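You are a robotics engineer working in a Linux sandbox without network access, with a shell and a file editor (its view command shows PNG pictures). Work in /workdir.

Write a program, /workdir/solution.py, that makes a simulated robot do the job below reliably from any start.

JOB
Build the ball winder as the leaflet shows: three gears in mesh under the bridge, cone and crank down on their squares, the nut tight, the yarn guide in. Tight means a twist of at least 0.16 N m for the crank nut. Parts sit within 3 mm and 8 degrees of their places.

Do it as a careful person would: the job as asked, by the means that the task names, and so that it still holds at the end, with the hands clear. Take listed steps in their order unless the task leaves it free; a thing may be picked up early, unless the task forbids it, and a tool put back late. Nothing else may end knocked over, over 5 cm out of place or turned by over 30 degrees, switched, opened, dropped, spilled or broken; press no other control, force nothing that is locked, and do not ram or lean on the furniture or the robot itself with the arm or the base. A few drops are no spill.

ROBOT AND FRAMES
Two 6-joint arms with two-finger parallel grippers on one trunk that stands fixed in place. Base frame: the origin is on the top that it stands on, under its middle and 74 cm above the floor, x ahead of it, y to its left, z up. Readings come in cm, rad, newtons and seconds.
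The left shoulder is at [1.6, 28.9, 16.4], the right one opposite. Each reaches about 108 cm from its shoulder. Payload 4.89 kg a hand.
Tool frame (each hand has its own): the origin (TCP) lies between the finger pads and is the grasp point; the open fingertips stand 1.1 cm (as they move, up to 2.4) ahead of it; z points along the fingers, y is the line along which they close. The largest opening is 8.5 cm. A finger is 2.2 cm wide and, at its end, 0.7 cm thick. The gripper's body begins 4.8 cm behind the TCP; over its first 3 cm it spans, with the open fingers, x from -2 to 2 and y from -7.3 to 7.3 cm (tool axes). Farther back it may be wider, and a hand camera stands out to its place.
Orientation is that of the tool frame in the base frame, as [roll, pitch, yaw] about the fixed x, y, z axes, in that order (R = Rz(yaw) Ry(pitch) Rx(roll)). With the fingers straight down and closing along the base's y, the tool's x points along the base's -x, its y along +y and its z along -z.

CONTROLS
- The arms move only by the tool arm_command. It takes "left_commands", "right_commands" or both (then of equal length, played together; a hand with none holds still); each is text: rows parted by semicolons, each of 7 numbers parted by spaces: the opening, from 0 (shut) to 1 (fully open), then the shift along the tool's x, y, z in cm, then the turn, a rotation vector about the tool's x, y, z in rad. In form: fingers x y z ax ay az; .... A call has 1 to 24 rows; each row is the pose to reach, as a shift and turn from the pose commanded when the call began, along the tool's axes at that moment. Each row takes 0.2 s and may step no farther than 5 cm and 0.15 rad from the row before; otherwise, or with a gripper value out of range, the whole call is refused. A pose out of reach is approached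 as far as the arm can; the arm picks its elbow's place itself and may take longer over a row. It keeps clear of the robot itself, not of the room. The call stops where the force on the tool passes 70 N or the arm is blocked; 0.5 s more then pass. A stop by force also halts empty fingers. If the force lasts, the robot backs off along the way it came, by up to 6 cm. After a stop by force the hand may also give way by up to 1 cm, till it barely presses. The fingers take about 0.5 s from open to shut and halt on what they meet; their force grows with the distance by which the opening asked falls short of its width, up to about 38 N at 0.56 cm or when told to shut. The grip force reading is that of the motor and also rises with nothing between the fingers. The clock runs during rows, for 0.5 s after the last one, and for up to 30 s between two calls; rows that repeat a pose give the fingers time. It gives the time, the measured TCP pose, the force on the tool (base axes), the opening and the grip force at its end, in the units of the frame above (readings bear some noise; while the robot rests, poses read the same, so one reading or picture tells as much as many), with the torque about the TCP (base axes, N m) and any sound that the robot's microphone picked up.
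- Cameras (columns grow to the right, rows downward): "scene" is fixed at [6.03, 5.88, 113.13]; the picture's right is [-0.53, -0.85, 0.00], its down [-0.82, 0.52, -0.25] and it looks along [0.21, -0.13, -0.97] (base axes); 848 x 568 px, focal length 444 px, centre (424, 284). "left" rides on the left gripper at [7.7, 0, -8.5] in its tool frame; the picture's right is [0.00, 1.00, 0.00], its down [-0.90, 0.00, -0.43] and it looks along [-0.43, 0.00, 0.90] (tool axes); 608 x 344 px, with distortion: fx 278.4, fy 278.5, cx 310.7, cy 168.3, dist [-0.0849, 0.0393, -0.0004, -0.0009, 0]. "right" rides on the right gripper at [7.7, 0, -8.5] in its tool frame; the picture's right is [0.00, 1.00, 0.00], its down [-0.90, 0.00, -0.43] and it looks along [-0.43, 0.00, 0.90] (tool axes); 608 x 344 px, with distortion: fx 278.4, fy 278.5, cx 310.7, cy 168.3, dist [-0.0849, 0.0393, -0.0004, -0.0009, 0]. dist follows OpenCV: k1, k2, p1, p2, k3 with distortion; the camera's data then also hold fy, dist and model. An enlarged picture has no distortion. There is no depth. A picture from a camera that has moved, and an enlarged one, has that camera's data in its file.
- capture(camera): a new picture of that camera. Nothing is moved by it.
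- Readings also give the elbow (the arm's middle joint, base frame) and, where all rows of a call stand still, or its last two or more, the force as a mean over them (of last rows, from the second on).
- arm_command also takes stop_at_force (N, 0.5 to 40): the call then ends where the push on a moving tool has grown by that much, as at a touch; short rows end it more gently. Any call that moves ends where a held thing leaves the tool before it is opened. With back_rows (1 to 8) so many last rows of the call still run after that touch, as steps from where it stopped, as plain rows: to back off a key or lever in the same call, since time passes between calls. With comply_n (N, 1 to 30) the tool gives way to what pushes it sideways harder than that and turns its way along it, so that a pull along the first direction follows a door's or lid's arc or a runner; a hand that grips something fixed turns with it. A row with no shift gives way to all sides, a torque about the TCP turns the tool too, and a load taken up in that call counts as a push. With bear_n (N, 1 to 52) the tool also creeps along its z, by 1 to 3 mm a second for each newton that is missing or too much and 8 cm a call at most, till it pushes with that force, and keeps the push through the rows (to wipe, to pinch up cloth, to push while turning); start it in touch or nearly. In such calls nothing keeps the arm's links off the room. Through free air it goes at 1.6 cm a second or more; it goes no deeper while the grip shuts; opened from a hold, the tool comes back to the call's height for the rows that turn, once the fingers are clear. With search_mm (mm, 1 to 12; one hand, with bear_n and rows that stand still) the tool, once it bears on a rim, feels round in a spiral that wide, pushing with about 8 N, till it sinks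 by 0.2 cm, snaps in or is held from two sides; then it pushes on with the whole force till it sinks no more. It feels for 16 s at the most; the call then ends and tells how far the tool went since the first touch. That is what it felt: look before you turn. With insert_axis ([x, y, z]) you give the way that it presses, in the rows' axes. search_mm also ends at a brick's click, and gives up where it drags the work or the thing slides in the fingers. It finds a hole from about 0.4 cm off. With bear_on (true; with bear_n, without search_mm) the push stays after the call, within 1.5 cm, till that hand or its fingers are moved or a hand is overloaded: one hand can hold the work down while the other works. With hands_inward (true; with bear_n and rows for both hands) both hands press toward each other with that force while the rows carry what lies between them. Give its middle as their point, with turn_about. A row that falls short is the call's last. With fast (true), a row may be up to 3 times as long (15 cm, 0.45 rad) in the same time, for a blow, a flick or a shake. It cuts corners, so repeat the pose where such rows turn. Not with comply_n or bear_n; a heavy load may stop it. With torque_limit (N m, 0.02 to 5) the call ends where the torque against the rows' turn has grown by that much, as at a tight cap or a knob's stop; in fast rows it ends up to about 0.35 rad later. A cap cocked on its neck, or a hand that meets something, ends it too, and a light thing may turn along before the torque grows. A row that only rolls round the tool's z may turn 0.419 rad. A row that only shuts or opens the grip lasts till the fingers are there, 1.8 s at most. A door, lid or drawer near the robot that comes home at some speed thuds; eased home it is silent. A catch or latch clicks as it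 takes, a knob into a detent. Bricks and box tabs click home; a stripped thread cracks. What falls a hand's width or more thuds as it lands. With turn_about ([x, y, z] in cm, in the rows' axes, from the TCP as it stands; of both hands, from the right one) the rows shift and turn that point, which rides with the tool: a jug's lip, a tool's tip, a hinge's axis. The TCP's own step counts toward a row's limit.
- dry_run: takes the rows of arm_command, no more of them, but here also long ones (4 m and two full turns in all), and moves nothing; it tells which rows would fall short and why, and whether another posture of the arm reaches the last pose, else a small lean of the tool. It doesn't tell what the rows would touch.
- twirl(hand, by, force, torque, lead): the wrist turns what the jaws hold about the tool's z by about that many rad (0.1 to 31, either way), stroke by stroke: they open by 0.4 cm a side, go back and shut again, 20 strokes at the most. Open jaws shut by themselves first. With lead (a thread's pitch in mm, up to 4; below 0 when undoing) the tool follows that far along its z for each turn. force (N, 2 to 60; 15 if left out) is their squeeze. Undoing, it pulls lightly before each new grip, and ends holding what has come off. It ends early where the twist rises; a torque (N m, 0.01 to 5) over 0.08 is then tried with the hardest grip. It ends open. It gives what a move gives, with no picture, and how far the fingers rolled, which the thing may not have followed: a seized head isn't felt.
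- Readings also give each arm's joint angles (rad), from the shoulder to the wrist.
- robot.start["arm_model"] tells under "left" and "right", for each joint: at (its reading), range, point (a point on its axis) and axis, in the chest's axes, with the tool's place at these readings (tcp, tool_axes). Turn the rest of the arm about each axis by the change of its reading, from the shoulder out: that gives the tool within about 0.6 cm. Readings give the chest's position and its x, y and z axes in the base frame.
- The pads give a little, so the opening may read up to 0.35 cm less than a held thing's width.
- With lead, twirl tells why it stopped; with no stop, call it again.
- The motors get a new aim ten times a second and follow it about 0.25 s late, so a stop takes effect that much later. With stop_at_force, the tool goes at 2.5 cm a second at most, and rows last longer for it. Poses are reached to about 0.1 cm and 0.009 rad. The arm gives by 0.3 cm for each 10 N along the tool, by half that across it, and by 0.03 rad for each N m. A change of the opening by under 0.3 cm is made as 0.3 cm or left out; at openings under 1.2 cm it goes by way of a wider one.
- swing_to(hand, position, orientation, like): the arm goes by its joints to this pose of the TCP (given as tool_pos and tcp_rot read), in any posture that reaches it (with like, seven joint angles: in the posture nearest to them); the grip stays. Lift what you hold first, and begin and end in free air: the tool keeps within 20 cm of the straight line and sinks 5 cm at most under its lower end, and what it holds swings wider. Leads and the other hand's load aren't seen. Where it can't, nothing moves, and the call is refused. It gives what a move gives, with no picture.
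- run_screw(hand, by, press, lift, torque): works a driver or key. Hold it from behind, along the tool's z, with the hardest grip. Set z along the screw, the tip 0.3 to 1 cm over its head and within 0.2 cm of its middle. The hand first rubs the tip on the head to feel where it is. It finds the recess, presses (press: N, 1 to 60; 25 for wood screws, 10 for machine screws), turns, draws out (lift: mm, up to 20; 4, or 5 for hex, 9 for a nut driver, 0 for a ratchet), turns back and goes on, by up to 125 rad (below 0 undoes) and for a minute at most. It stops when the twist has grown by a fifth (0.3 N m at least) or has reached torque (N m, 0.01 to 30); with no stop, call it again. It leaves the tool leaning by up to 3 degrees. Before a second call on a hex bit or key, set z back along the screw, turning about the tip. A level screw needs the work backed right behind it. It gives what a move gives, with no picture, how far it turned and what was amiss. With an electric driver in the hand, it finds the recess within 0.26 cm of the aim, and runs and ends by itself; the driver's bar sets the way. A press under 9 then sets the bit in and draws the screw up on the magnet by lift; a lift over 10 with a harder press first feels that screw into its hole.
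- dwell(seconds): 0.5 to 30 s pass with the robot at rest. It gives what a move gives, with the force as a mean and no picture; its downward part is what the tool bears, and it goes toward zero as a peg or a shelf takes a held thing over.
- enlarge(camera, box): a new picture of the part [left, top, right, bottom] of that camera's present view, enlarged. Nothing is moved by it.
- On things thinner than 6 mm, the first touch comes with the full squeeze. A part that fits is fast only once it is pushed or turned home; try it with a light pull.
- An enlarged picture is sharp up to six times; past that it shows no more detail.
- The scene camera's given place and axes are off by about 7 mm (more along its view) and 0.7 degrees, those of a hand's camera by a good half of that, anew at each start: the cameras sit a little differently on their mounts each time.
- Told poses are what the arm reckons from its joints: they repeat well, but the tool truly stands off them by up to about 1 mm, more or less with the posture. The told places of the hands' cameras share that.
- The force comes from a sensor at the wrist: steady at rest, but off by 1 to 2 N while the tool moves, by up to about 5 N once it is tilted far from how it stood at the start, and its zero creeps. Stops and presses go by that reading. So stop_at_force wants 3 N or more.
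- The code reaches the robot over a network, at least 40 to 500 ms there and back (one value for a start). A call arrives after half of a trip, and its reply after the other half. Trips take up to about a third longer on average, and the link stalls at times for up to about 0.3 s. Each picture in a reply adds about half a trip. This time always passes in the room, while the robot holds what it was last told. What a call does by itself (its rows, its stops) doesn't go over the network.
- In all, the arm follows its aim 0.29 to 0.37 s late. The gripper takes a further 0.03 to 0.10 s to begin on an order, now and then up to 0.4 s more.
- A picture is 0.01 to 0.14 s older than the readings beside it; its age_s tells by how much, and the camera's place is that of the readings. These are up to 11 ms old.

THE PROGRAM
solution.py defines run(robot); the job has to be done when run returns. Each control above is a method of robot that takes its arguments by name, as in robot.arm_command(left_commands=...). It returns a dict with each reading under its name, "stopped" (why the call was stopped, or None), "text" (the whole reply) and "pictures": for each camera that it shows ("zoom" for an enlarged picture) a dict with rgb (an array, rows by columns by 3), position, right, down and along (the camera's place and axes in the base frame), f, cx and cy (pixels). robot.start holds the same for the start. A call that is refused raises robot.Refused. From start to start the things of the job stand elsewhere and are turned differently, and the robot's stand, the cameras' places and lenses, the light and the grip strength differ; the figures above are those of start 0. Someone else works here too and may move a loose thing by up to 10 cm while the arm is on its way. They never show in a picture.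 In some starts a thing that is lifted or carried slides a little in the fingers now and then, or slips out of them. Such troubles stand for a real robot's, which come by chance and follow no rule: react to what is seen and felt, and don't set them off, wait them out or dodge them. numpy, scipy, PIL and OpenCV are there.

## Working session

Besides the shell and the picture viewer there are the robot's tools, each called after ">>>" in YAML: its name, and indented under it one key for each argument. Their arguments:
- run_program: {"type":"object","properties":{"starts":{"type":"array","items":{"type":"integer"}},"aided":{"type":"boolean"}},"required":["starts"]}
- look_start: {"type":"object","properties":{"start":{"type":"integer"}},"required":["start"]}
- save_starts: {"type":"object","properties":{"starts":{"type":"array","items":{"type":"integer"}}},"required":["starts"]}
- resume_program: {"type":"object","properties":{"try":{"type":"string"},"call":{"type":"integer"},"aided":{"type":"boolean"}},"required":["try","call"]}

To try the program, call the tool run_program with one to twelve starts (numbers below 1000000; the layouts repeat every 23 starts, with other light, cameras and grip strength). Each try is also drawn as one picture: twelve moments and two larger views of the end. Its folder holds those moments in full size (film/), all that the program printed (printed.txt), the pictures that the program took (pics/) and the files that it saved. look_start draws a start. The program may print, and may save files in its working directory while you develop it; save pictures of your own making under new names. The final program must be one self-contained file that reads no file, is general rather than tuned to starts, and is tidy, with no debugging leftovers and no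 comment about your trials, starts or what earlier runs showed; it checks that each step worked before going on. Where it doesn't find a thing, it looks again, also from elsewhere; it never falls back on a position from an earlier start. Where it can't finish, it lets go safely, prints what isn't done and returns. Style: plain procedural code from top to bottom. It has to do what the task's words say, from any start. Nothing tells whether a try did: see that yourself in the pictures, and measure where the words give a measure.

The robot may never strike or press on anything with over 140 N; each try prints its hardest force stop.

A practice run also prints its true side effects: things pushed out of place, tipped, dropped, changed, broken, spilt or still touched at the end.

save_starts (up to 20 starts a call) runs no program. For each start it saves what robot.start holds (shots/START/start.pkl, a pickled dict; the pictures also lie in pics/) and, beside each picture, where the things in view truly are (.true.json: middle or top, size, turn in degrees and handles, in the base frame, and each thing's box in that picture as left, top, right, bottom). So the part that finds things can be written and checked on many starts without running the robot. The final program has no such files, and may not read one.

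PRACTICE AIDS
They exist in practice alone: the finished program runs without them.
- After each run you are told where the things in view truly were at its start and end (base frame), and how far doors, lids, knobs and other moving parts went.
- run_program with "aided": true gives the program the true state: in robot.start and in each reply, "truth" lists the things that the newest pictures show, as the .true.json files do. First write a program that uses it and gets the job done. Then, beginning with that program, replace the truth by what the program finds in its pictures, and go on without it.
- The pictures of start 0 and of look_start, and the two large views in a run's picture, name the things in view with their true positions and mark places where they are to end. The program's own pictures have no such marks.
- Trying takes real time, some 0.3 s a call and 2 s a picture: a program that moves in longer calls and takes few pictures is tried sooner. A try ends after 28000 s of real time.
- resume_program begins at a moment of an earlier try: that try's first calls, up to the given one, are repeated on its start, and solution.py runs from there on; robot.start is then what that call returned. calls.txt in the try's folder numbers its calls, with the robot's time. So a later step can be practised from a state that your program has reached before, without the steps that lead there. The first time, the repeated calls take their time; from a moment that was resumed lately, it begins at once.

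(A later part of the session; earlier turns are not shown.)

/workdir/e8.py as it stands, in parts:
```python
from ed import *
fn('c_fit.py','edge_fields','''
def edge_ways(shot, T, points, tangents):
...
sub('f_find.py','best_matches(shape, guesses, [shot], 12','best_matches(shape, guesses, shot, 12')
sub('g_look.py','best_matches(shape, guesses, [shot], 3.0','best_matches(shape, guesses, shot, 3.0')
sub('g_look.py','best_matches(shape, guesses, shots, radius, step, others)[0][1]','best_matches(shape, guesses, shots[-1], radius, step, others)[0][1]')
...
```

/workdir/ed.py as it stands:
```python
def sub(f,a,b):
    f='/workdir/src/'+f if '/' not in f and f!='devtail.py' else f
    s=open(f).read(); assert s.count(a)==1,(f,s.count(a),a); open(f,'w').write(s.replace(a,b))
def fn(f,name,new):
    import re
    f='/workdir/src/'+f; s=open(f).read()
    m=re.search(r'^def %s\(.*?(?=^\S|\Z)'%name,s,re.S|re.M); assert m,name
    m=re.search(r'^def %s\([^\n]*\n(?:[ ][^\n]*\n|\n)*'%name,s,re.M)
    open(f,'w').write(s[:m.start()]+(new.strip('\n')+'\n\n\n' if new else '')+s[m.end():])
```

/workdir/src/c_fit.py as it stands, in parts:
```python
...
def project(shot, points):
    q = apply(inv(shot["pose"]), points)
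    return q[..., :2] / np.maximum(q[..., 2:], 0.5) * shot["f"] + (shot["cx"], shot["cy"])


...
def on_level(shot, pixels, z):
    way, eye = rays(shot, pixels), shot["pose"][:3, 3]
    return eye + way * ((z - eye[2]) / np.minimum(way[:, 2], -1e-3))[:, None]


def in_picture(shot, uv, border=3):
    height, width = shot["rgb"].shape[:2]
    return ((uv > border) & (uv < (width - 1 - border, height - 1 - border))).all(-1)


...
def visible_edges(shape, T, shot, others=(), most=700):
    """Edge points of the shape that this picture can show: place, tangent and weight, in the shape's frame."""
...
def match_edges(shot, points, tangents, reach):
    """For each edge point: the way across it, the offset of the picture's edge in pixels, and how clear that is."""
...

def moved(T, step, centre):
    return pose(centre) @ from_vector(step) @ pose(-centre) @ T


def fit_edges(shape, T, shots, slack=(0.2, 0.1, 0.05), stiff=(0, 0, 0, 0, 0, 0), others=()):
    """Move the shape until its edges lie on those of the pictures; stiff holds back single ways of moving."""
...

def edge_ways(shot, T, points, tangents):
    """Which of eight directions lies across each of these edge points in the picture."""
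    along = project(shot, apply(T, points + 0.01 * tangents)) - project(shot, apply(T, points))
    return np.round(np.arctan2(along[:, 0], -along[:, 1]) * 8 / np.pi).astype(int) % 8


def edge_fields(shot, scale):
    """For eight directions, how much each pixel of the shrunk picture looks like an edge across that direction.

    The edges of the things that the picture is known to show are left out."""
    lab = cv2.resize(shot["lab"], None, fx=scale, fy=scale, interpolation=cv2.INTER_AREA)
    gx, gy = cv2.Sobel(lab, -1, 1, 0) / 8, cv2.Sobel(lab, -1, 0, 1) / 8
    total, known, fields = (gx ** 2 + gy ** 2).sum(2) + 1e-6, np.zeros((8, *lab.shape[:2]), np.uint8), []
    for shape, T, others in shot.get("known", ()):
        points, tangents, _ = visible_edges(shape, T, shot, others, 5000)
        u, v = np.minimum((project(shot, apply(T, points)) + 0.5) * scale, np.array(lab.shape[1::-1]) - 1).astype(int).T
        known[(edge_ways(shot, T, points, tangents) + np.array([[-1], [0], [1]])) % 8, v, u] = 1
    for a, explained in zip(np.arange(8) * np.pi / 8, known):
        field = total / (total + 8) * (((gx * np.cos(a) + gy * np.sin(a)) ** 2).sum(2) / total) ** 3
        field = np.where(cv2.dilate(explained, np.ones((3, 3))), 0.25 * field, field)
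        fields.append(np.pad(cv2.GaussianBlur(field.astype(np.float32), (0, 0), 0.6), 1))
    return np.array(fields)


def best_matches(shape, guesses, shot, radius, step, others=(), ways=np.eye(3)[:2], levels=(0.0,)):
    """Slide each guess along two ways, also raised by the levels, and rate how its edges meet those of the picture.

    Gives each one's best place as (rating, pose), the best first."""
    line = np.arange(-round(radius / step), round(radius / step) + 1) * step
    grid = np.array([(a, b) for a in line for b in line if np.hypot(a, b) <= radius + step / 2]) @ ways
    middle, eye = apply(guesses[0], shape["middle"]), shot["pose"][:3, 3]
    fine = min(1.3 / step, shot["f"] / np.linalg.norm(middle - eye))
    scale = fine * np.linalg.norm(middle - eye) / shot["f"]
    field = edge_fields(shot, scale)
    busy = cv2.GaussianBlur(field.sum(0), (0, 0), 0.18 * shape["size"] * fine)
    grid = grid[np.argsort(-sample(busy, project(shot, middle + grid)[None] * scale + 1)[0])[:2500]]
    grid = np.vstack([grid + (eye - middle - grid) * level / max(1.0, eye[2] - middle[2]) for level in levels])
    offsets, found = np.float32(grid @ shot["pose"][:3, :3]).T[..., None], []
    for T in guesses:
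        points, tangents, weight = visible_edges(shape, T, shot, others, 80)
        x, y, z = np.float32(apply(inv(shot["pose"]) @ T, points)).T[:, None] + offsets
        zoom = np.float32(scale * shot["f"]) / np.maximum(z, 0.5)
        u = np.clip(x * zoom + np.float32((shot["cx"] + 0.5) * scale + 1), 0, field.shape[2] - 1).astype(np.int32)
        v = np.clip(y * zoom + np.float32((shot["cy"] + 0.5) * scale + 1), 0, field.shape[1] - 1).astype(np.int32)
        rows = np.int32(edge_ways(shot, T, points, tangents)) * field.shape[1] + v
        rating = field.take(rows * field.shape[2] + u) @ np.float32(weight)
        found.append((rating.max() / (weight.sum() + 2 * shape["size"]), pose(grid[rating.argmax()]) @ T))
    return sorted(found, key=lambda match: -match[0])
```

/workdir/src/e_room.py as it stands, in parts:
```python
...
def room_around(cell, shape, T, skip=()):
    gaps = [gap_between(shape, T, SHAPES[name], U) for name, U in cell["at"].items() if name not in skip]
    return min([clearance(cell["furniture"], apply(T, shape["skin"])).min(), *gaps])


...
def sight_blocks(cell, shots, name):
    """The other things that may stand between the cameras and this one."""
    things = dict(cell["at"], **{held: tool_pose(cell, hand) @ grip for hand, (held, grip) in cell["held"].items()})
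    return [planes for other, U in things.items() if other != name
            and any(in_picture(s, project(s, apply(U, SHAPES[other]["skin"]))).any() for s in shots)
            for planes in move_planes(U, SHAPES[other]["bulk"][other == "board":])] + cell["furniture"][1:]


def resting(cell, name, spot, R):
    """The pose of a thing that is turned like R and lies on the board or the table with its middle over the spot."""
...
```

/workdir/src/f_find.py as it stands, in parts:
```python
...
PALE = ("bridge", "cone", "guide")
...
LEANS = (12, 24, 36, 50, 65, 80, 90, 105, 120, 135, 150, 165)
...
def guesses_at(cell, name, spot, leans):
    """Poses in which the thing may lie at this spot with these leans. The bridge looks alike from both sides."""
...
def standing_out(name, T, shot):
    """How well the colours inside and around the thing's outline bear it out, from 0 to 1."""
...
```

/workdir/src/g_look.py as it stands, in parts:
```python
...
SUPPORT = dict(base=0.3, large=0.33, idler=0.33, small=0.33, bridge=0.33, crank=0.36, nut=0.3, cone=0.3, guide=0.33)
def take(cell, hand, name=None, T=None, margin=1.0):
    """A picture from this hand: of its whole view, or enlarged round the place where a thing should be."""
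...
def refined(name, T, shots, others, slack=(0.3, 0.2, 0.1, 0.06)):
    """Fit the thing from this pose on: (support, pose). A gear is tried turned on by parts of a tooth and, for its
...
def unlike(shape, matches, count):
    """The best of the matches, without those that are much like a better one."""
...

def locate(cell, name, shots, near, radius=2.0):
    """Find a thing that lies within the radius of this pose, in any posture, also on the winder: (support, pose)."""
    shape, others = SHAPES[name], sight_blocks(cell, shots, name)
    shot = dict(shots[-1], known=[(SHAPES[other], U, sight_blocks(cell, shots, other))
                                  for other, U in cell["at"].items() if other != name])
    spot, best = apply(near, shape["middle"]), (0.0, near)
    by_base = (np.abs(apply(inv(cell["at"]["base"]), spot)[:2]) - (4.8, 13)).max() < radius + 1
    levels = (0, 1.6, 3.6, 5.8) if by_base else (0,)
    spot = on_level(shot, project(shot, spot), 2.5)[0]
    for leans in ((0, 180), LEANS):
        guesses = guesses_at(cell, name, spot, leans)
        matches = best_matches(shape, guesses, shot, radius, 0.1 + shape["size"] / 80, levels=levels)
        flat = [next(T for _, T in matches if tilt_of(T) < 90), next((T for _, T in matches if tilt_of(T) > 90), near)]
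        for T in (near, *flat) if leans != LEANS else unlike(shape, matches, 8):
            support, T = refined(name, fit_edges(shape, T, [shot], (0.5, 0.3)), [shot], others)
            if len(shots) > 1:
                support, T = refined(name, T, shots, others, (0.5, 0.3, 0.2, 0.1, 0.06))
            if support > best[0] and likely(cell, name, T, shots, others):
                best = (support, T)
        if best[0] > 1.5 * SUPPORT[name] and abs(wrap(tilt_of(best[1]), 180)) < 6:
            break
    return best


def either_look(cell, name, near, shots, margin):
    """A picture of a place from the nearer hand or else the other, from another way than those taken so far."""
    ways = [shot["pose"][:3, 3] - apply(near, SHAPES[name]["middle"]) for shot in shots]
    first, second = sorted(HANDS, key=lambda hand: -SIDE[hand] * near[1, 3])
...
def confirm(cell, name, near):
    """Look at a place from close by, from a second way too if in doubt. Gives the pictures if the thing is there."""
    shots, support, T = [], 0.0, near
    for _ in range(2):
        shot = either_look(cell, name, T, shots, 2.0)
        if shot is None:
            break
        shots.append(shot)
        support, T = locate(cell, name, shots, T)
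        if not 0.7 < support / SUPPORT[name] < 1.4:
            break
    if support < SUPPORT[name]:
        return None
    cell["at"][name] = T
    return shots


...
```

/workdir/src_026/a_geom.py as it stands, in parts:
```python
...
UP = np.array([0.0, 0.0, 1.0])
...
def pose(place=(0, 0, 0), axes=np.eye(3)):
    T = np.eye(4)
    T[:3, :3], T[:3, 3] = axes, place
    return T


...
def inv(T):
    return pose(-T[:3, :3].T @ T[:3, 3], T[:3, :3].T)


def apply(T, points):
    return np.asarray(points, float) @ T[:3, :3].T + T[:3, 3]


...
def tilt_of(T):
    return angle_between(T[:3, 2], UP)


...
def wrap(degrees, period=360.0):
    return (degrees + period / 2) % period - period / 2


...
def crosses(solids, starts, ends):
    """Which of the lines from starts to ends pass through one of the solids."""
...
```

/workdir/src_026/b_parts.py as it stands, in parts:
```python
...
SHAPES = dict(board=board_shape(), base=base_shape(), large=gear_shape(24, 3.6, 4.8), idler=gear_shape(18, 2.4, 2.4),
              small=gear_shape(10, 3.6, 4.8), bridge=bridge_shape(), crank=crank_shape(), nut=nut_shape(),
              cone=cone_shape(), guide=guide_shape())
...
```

View /workdir/v.png

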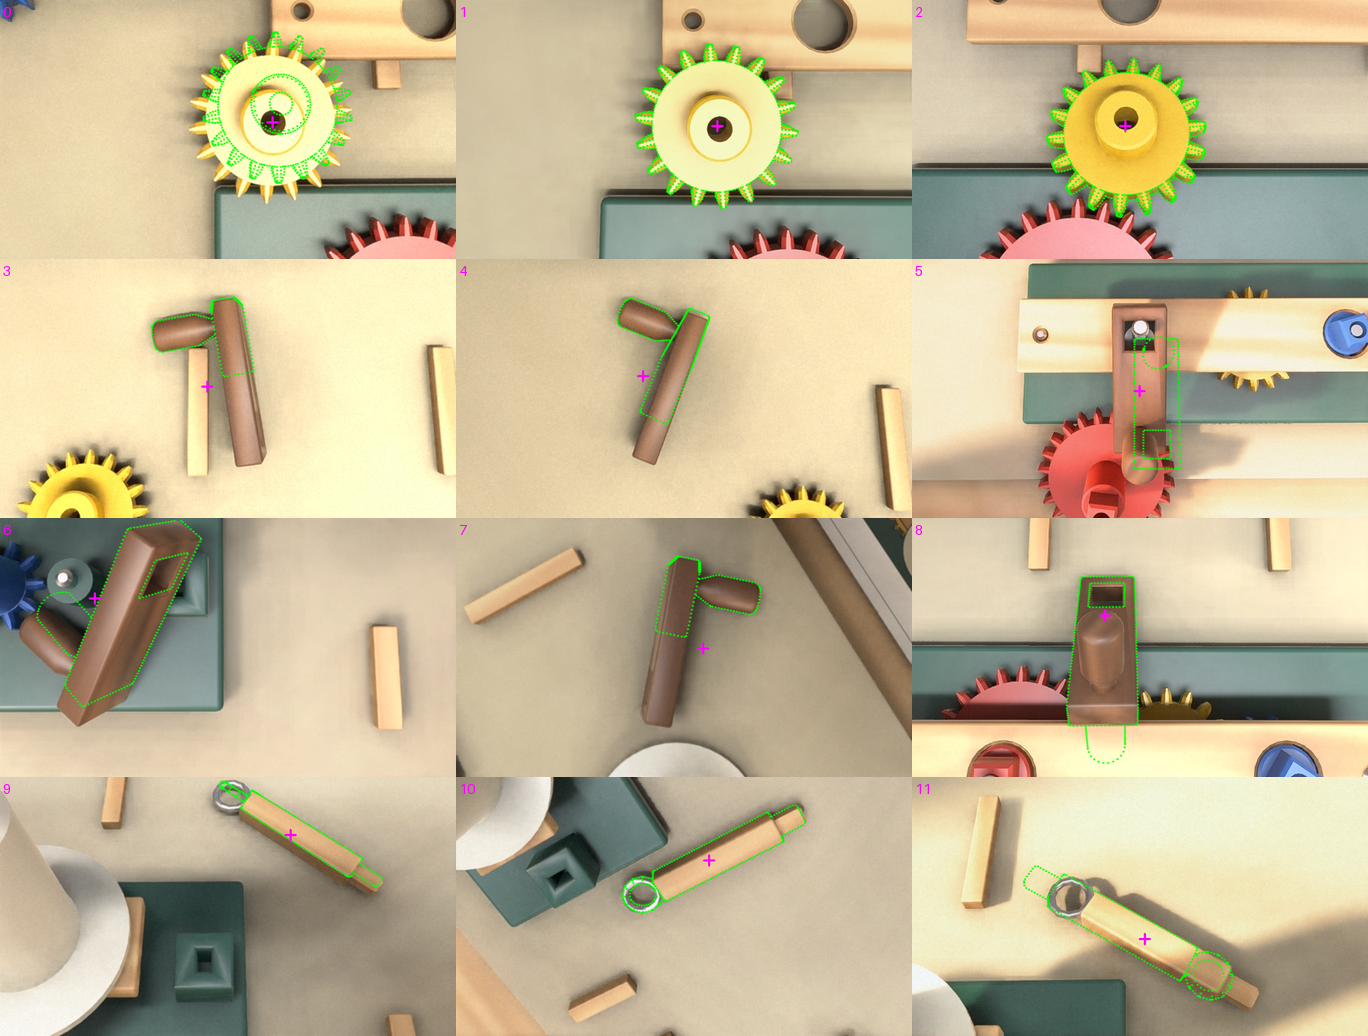

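```bash
cd /workdir && cat > e9.py <<'EOF'
from ed import *
fn('c_fit.py','edge_ways','''
def edge_ways(shot, T, points, tangents):
    """Which of eight directions lies across each of these edge points in the picture, and its pixels to the cm."""
    along = (project(shot, apply(T, points + 0.01 * tangents)) - project(shot, apply(T, points))) / 0.01
    return np.round(np.arctan2(along[:, 0], -along[:, 1]) * 8 / np.pi).astype(int) % 8, np.hypot(*along.T)
''')
sub('c_fit.py','edge_ways(shot, T, points, tangents) + np','edge_ways(shot, T, points, tangents)[0] + np')
sub('c_fit.py','''    for a, explained in zip(np.arange(8) * np.pi / 8, known):
        field = total / (total + 8) * (((gx * np.cos(a) + gy * np.sin(a)) ** 2).sum(2) / total) ** 3
''','''    crest = total / (total + 8) * np.minimum(1, 2.5 * total / cv2.dilate(total, np.ones((3, 3)))) ** 2
    for a, explained in zip(np.arange(8) * np.pi / 8, known):
        field = crest * (((gx * np.cos(a) + gy * np.sin(a)) ** 2).sum(2) / total) ** 3
''')
sub('c_fit.py','''        rows = np.int32(edge_ways(shot, T, points, tangents)) * field.shape[1] + v
        rating = field.take(rows * field.shape[2] + u) @ np.float32(weight)
        found.append((rating.max() / (weight.sum() + 2 * shape["size"]), pose(grid[rating.argmax()]) @ T))
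    return sorted(found, key=lambda match: -match[0])
''','''        way, length = edge_ways(shot, T, points, tangents)
        weight = np.float32(weight * length * scale / fine)
        met = field.take((np.int32(way) * field.shape[1] + v) * field.shape[2] + u) @ weight
        found.append((met.max(), weight.sum(), pose(grid[met.argmax()]) @ T))
    usual = max(total for _, total, _ in found) + 4 * shape["size"]
    return sorted(((2 * met / (total + usual), T) for met, total, T in found), key=lambda match: -match[0])
''')
sub('c_fit.py','''def moved(T, step, centre):''','''def edge_evidence(shape, T, shots, others):
    """How much of the pictures' edges the shape accounts for, less what it claims in vain."""
    evidence = 0.0
    for shot in shots:
        points, tangents, weight = visible_edges(shape, T, shot, others, 2000)
        if len(points):
            _, offset, clear = match_edges(shot, apply(T, points), tangents @ T[:3, :3].T, 4)
            side = 0.25 * shot["f"] / np.linalg.norm(shot["pose"][:3, 3] - (0, 0, 3) - T[:3, 3] * (1, 1, 0))
            _, tile = np.unique(project(shot, apply(T, points)) // side, axis=0, return_inverse=True)
            met = np.zeros(tile.max() + 1)
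            np.maximum.at(met, tile.ravel(), clear * np.exp(-(offset / 1.5) ** 2))
            evidence += (met - 0.3).sum()
    return evidence


def moved(T, step, centre):''')
fn('g_look.py','likely','''
def likely(cell, name, T, shots, others, support):
    """Whether the thing could really be there: in view, of the right colour, and resting on something."""
    skin = apply(T, SHAPES[name]["skin"])
    shown = [shot for shot in shots if in_picture(shot, project(shot, skin)).mean() > 0.8
             and crosses(others + shot["hiding"], skin + 0.2 * UP, shot["pose"][None, :3, 3]).mean() < 0.5]
    plain = name in PALE or support > 1.6 * SUPPORT[name]
    return (any(plain or standing_out(name, T, shot) > 0.08 for shot in shown)
            and room_around(cell, SHAPES[name], T, [name]) < 0.7)


def above_ground(cell, name, T, shot):
    """The pose, drawn toward the camera if it would reach into the board or the table."""
    middle, eye = apply(T, SHAPES[name]["middle"]), shot["pose"][:3, 3]
    sunk = max(0.0, resting(cell, name, middle, T)[2, 3] - T[2, 3])
    return pose((eye - middle) * sunk / max(1.0, eye[2] - middle[2])) @ T
''')
fn('g_look.py','locate','''
def locate(cell, name, shots, near, radius=2.0):
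    """Find a thing that lies within the radius of this pose, in any posture, also on the winder: (support, pose)."""
    shape, others = SHAPES[name], sight_blocks(cell, shots, name)
    shot = dict(shots[-1], known=[(SHAPES[other], U, sight_blocks(cell, shots, other))
                                  for other, U in cell["at"].items() if other != name])
    spot, fits = apply(near, shape["middle"]), [(0.0, 0.0, near)]
    by_base = (np.abs(apply(inv(cell["at"]["base"]), spot)[:2]) - (4.8, 13)).max() < radius + 1
    spot = on_level(shot, project(shot, spot), 2.5)[0]
    for leans in ((0, 180), LEANS):
        guesses = guesses_at(cell, name, spot, leans)
        matches = best_matches(shape, guesses, shot, radius + shape["size"] / 12, 0.1 + shape["size"] / 80,
                               levels=(0, 1.6, 3.6, 5.8) if by_base else (0,))
        level = [next((T for _, T in matches if abs(tilt_of(T) - lean) < 1), near) for lean in (0, 180, 90)]
        for T in unlike(shape, matches, 10) + level[2:] if leans == LEANS else [near, *level[:2]]:
            T = above_ground(cell, name, fit_edges(shape, T, [shot], (0.5, 0.3)), shot)
            support, T = refined(name, T, [shot], others)
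            if len(shots) > 1:
                support, T = refined(name, T, shots, others, (0.5, 0.3, 0.2, 0.1, 0.06))
            raised = above_ground(cell, name, T, shot)
            if raised[2, 3] < T[2, 3] + 1 and likely(cell, name, raised, shots, others, support):
                fits.append((edge_evidence(shape, T, shots, others), support, raised))
        _, support, T = max(fits, key=lambda fit: fit[0])
        if support > 1.5 * SUPPORT[name] and abs(wrap(tilt_of(T), 180)) < 3:
            break
    return support, T
''')
sub('g_look.py','''        if not 0.7 < support / SUPPORT[name] < 1.4:
''','''        if support < 0.7 * SUPPORT[name] or (support > 1.4 * SUPPORT[name] and tilt_of(T) < 3):
''')
sub('g_look.py','from close by, from a second way too if in doubt.','from close by, from two ways if in doubt.')
EOF
python3 e9.py; time python3 bench.py
```

```text
large  8/8 sup [0.69 0.69 0.7  0.73] 8s | bad: 
idler  5/5 sup [0.74 0.77 0.83 0.85] 7s | bad: 
small  3/3 sup [0.54 0.75 0.82] 3s | bad: 
bridge  2/4 sup [0.78 0.79] 20s | bad: #65(s0.63 d0.2 t0+13) #66(s0.48 d0.9 t0+7)
crank  18/20 sup [0.52 0.53 0.56 0.64] 10s | bad: #18(s0.62 d1.5 t100-13) #68(s0.25 d0.6 t100-17)
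nut  10/10 sup [0.58 0.59 0.62 0.63] 2s | bad: 
cone  2/2 sup [0.7  0.71] 2s | bad: 
guide  21/24 sup [0.33 0.35 0.37 0.4 ] 7s | bad: #27(s0.29 d1.4 t90+10) #32(s0.29 d1.8 t90+7) #38(s0.38 d0.9 t90+3)
real	4m48.395s
user	9m25.015s
sys	0m0.490s
```

```bash
cd /workdir && ls && wc -l src/*.py && cat build.sh && cat src/a_geom.py src/b_parts.py
```

```text
base1.pkl
base_lib.py
bench.pkl
bench.py
bench_out.pkl
build.sh
bv.py
cal1.pkl
dev.py
devdrop.py
devlib.py
devtail.py
dr.sh
dry.pkl
e1.py
e2.py
e3.py
e4.py
e5.py
e6.py
e7.py
e8.py
e9.py
ed.py
ev.sh
feat.pkl
last.sh
mkbench.py
mkresume.py
mont.py
nt.sh
nut_29.pkl
nut_37.pkl
o1.txt
o2.txt
pics
runs
shots
solution.py
src
src_026
start0
sup.py
t1.py
t10.py
t11.py
t12.py
t13.py
t14.py
t15.py
t16.py
t17.py
t18.py
t19.py
t2.py
t20.py
t21.py
t22.py
t23.py
t24.py
t25.py
t3.py
t4.py
t5.py
t6.py
t7.py
t8.py
t9.py
tab.py
v
v.png
x1.py
x2.py
  172 src/a_geom.py
   86 src/b_parts.py
  183 src/c_fit.py
  123 src/d_arm.py
  178 src/e_room.py
  133 src/f_find.py
  243 src/g_look.py
  136 src/h_task.py
  112 src/i_hold.py
  151 src/j_fit.py
   50 src/k_run.py
 1567 total
#!/bin/bash
cd /workdir; cat src/*.py "$@" > solution.py; python3 -m pyflakes solution.py 2>/dev/null; python3 -c "compile(open('solution.py').read(),'s','exec')"
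from functools import lru_cache
from itertools import islice, product

import cv2
import numpy as np
from scipy.optimize import least_squares
from scipy.spatial import ConvexHull
from scipy.spatial.distance import cdist
from scipy.spatial.transform import Rotation

# ---------------------------------------------------------------- poses (4 x 4, cm, degrees)

UP = np.array([0.0, 0.0, 1.0])


def unit(v):
    return np.asarray(v, float) / max(np.linalg.norm(v), 1e-12)


def pose(place=(0, 0, 0), axes=np.eye(3)):
    T = np.eye(4)
    T[:3, :3], T[:3, 3] = axes, place
    return T


def shift(x=0.0, y=0.0, z=0.0):
    return pose((x, y, z))


def turn(axis, degrees):
    return pose(axes=cv2.Rodrigues(unit(axis) * np.radians(degrees))[0])


def spin(degrees):
    return turn(UP, degrees)


def inv(T):
    return pose(-T[:3, :3].T @ T[:3, 3], T[:3, :3].T)


def apply(T, points):
    return np.asarray(points, float) @ T[:3, :3].T + T[:3, 3]


def from_vector(v):
    return pose(v[:3], cv2.Rodrigues(np.array(v[3:6], float))[0])


def to_vector(T):
    return np.r_[T[:3, 3], Rotation.from_matrix(T[:3, :3]).as_rotvec()]


def angle_between(a, b):
    return np.degrees(np.arccos(np.clip(unit(a) @ unit(b), -1, 1)))


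def tilt_of(T):
    return angle_between(T[:3, 2], UP)


def heading(T):
    return np.degrees(np.arctan2(T[1, 0] - T[0, 1], T[0, 0] + T[1, 1]))


def wrap(degrees, period=360.0):
    return (degrees + period / 2) % period - period / 2


def leaning_to(direction):
    """The shortest turn that brings the z axis into this direction."""
    axis = np.cross(UP, direction)
    return turn(axis if np.linalg.norm(axis) > 1e-9 else (1, 0, 0), angle_between(UP, direction))


# ---------------------------------------------------------------- shapes

def ring(radius, z, x=0.0, y=0.0, n=36):
    a = np.arange(n) * 2 * np.pi / n
    return np.c_[x + radius * np.cos(a), y + radius * np.sin(a), np.full(n, z)]


def rect(half_x, half_y, z, x=0.0, y=0.0):
    return np.array([[x + a * half_x, y + b * half_y, z] for a, b in ((1, 1), (-1, 1), (-1, -1), (1, -1))])


def lathe(profile, x=0.0, y=0.0, n=36):
    return np.vstack([ring(radius, z, x, y, n) for radius, z in profile])


def block(half_x, half_y, low, high, x=0.0, y=0.0):
    return np.vstack([rect(half_x, half_y, low, x, y), rect(half_x, half_y, high, x, y)])


def grown(points, r):
    ways = np.array([unit(np.array(v) - 1.0) for v in np.ndindex(3, 3, 3) if v != (1, 1, 1)])
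    return (np.array(points)[:, None] + r * ways).reshape(-1, 3)


def rounded(half_x, half_y, low, high, r, x=0.0, y=0.0):
    return grown(block(half_x - r, half_y - r, low + r, high - r, x, y), r)


def planes_of(points):
    return np.unique(ConvexHull(points).equations.round(6), axis=0)


def thinned(points, spacing):
    return points[np.unique(np.round(points / spacing), axis=0, return_index=True)[1]]


def make_shape(solids, smooth=(), rims=(), bulk=None, spacing=0.15):
    """A thing made of convex solids (smooth ones show no creases) and the rims of holes (points, normal, depth).

    Points along its edges are matched to pictures; its bulk is a plainer outline that hides and hinders others."""
    edges = []
    for k, points in enumerate([*solids, *smooth]):
        hull = ConvexHull(points)
        face, side = np.nonzero(hull.neighbors > np.arange(len(hull.neighbors))[:, None])
        n1, n2 = hull.equations[face, :3], hull.equations[hull.neighbors[face, side], :3]
        a, b = (points[hull.simplices[face, (side + s) % 3]] for s in (1, 2))
        bend = (n1 * n2).sum(1)
        edges.append(np.c_[a, b, n1, n2, (bend < 0.9) & (k < len(solids)), 0 * bend][bend < 0.99999])
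    for points, normal, depth in rims:
        edges.append(np.c_[points, np.roll(points, 1, 0), np.tile((*normal, *normal, 1, depth), (len(points), 1))])
    edges = np.vstack(edges)
    span = edges[:, 3:6] - edges[:, :3]
    length = np.linalg.norm(span, axis=1)
    count = np.maximum(1, np.round(length / spacing)).astype(int)
    own = np.repeat(np.arange(len(edges)), count)
    part = (np.concatenate([np.arange(c) for c in count]) + 0.5) / count[own]
    point, n1, n2 = edges[own, :3] + span[own] * part[:, None], edges[own, 6:9], edges[own, 9:12]
    planes, bend = [planes_of(p) for p in [*solids, *smooth]], (n1 * n2).sum(1, keepdims=True)
    beyond = [point + 0.02 * (a - bend * b) - 0.002 * b for a, b in ((n1, n2), (n2, n1))]
    real = (bend[:, 0] > 0.9) | (np.minimum(*(clearance(planes, p) for p in beyond)) > 0)
    own, point, n1, n2 = own[real], point[real], n1[real], n2[real]
    corners = np.vstack([*solids, *smooth])
    low, high, bulk = corners.min(0), corners.max(0), bulk or [*solids, *smooth]
    return dict(point=point, tangent=span[own] / length[own, None], n1=n1, n2=n2, sharp=edges[own, 12] > 0,
                level1=(point * n1).sum(1), level2=(point * n2).sum(1),
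                weight=np.minimum(1.0, length[own] / count[own] / spacing),
                lifted=point + (0.012 + edges[own, 13:] / 2) * (n1 + n2),
                planes=planes, corners=corners[ConvexHull(corners).vertices],
                lumps=bulk, bulk=[planes_of(p) for p in bulk], skin=thinned(point, 0.4),
                middle=(low + high) / 2, size=np.linalg.norm(high - low), longest=np.eye(3)[np.argmax(high - low)])


def move_planes(T, solids):
    return [planes @ inv(T) for planes in solids]


def stacked(solids):
    return np.vstack(solids).astype(np.float32), np.cumsum([0] + [len(p) for p in solids[:-1]])


def crosses(solids, starts, ends):
    """Which of the lines from starts to ends pass through one of the solids."""
    planes, first = stacked(solids)
    height = planes[:, :3] @ starts.T.astype(np.float32) + planes[:, 3:]
    rate = planes[:, :3] @ (ends - starts).T.astype(np.float32)
    t = -height / np.where(np.abs(rate) < 1e-9, np.float32(1e-9), rate)
    enter = np.maximum.reduceat(np.where(rate <= -1e-9, t, 0), first)
    leave = np.minimum.reduceat(np.where(rate > -1e-9, t, 1), first)
    return (np.maximum(enter, 0) < np.minimum(leave, 1)).any(0)


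def clearance(solids, points):
    """How far each point stays outside all of the solids (below 0: inside one)."""
    planes, first = stacked(solids)
    return np.maximum.reduceat(planes[:, :3] @ points.T.astype(np.float32) + planes[:, 3:], first).min(0)


# ---------------------------------------------------------------- the kit

BOARD_TOP = 0.9
AXLES = dict(large=6.22, idler=-0.16, small=-4.44)
TEETH = dict(large=24, idler=18, small=10)
DOWELS = (-7.62, 11.32)
SOCKET = -11.23
STAND, RESTS = (-2.0, -31.0), (3.5, 0.0)
THREAD_START, THREAD_END, PITCH = 8.05, 7.25, 0.125
TIGHT = 0.16


def board_shape():
    rests = [rounded(2.9, 0.5, 0.7, 1.7, 0.08, RESTS[0], y) for y in (-6.0, 6.0)]
    strips = [rounded(2.0, 0.5, 0.7, 1.7, 0.08, -11.5, y) for y in (-19.5, -24.2)]
    return make_shape([], [block(16, 41, 0, BOARD_TOP), rounded(1.3, 1.8, 0.7, 2.7, 0.08, *STAND), *rests, *strips],
                      spacing=0.4)


def base_shape():
    pins = [(y, 0.9, 2.4, 0.4, top) for y, top in zip(AXLES.values(), (8.5, 4.8, 7.0))]
    pins += [(y, 0.8, 5.0, 0.3, 5.9) for y in DOWELS]
    solids, bulk = [], [block(4.79, 13.0, BOARD_TOP, 2.1), block(1.2, 1.2, 2.0, 3.97, 0, SOCKET)]
    for y, foot, shoulder, radius, top in pins:
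        solids += [lathe([(foot, 2.05), (foot, shoulder)], 0, y),
                   lathe([(radius, shoulder - 0.03), (radius, top - 0.16), (radius - 0.12, top)], 0, y, 24)]
        bulk += [lathe([(foot, 2.05), (foot, shoulder)], 0, y, 12), lathe([(radius, 2.05), (radius, top)], 0, y, 8)]
    smooth = [rounded(4.79, 13.0, BOARD_TOP, 2.1, 0.1), rounded(1.2, 1.2, 1.5, 3.97, 0.1, 0, SOCKET)]
    return make_shape(solids, smooth, [(rect(0.5, 0.31, 3.97, 0, SOCKET), UP, 0)], bulk)


def gear_shape(teeth, hub, top):
    root, tip = 0.15 * teeth - 0.35, 0.15 * teeth + 0.27
    flank = [(root - 0.06, 0.24), (root + 0.25, 0.215), (tip, 0.07)]
    tooth = np.array([(x, s * y, z) for x, y in flank for s in (1, -1) for z in (0.16, 0.84)]
                     + [(x, s * 0.075, z) for x in (root - 0.06, tip - 0.03) for s in (1, -1) for z in (0, 1)])
    solids = [lathe([(root, 0), (root, 1)], n=48), lathe([(1.1, 0.95), (1.1, hub - 0.1), (1.0, hub)])]
    solids += [apply(spin(360 * k / teeth), tooth) for k in range(teeth)]
    bulk = [lathe([(tip, 0), (tip, 1)], n=20), lathe([(1.1, 0), (1.1, hub)], n=12)]
    if top > hub:
        solids.append(np.vstack([block(0.7, 0.7, hub - 0.05, top - 0.155), rect(0.58, 0.58, top)]))
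        bulk.append(solids[-1])
    return make_shape(solids, [], [(ring(0.42, top, n=24), UP, 0)], bulk, 0.12)


def bridge_shape():
    holes = [(-9.47, 0.34), (9.47, 0.34), (-6.28, 1.18), (4.36, 1.18)]
    rims = [(ring(r + more, z, 0, y), UP, 0.9 - z) for y, r in holes for more, z in ((0.12, 0.9), (0, 0.76))]
    return make_shape([], [rounded(1.89, 10.66, 0, 0.9, 0.1)], rims, spacing=0.2)


def crank_shape():
    knob = lathe([(0.33, 1.18), (0.81, 2.2), (0.81, 4.2), (0.62, 4.4)], 5.04, 0, 24)
    rims = [(rect(0.78, 0.78, 1.2), UP, 0), (rect(0.82, 0.82, 0), -UP, 0)]
    return make_shape([], [rounded(3.7, 1.3, 0, 1.2, 0.1, 2.35), knob], rims)


def nut_shape():
    knurl, boss = [(0.9, 0.45), (1.45, 0.58), (1.45, 1.7), (1.245, 1.9)], lathe([(0.89, 0), (0.89, 0.5)], n=24)
    rims = [(ring(0.51, 1.9, n=16), UP, 0), (ring(0.51, 0, n=16), -UP, 0)]
    solids = [apply(spin(way), lathe(knurl, n=8)) for way in (11.25, -11.25)]
    return make_shape([*solids, boss], [], rims, [0.97 * lathe(knurl, n=16), boss], 0.08)


def cone_shape():
    outline = [[(4.0, 0), (4.0, 0.5)], [(2.14, 0.48), (1.75, 7.6), (1.41, 8.0)]]
    rims = [(ring(2.16, 0.5), UP, 0), (ring(1.76, 7.6), UP, 0)]
    rims += [(rect(0.83, 0.83, 0), -UP, 0), (rect(0.72, 0.72, 0.15), -UP, 0.15)]
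    return make_shape([lathe(p, n=48) for p in outline], [], rims, [lathe(p, n=16) for p in outline], 0.2)


def guide_shape():
    wire = ring(0.19, 0, 0.9, 0, 8)[:, [0, 2, 1]]
    bead = np.vstack([wire, apply(spin(30), wire)])
    eye = [apply(shift(0, 0, 9.35) @ turn((1, 0, 0), 90) @ spin(30 * k), bead) for k in range(12)]
    post = [rounded(0.69, 0.6, 1.43, 8.37, 0.08), np.vstack([rect(0.4, 0.18, 0), block(0.49, 0.28, 0.1, 1.45)])]
    return make_shape([], post + eye, bulk=post + [np.vstack(eye)])


SHAPES = dict(board=board_shape(), base=base_shape(), large=gear_shape(24, 3.6, 4.8), idler=gear_shape(18, 2.4, 2.4),
              small=gear_shape(10, 3.6, 4.8), bridge=bridge_shape(), crank=crank_shape(), nut=nut_shape(),
              cone=cone_shape(), guide=guide_shape())
SQUARE = make_shape([np.vstack([block(0.7, 0.7, 3.6, 4.645), rect(0.58, 0.58, 4.8)])], spacing=0.1)
STEPS = ("large", "idler", "small", "bridge", "crank", "nut", "cone", "guide")
```

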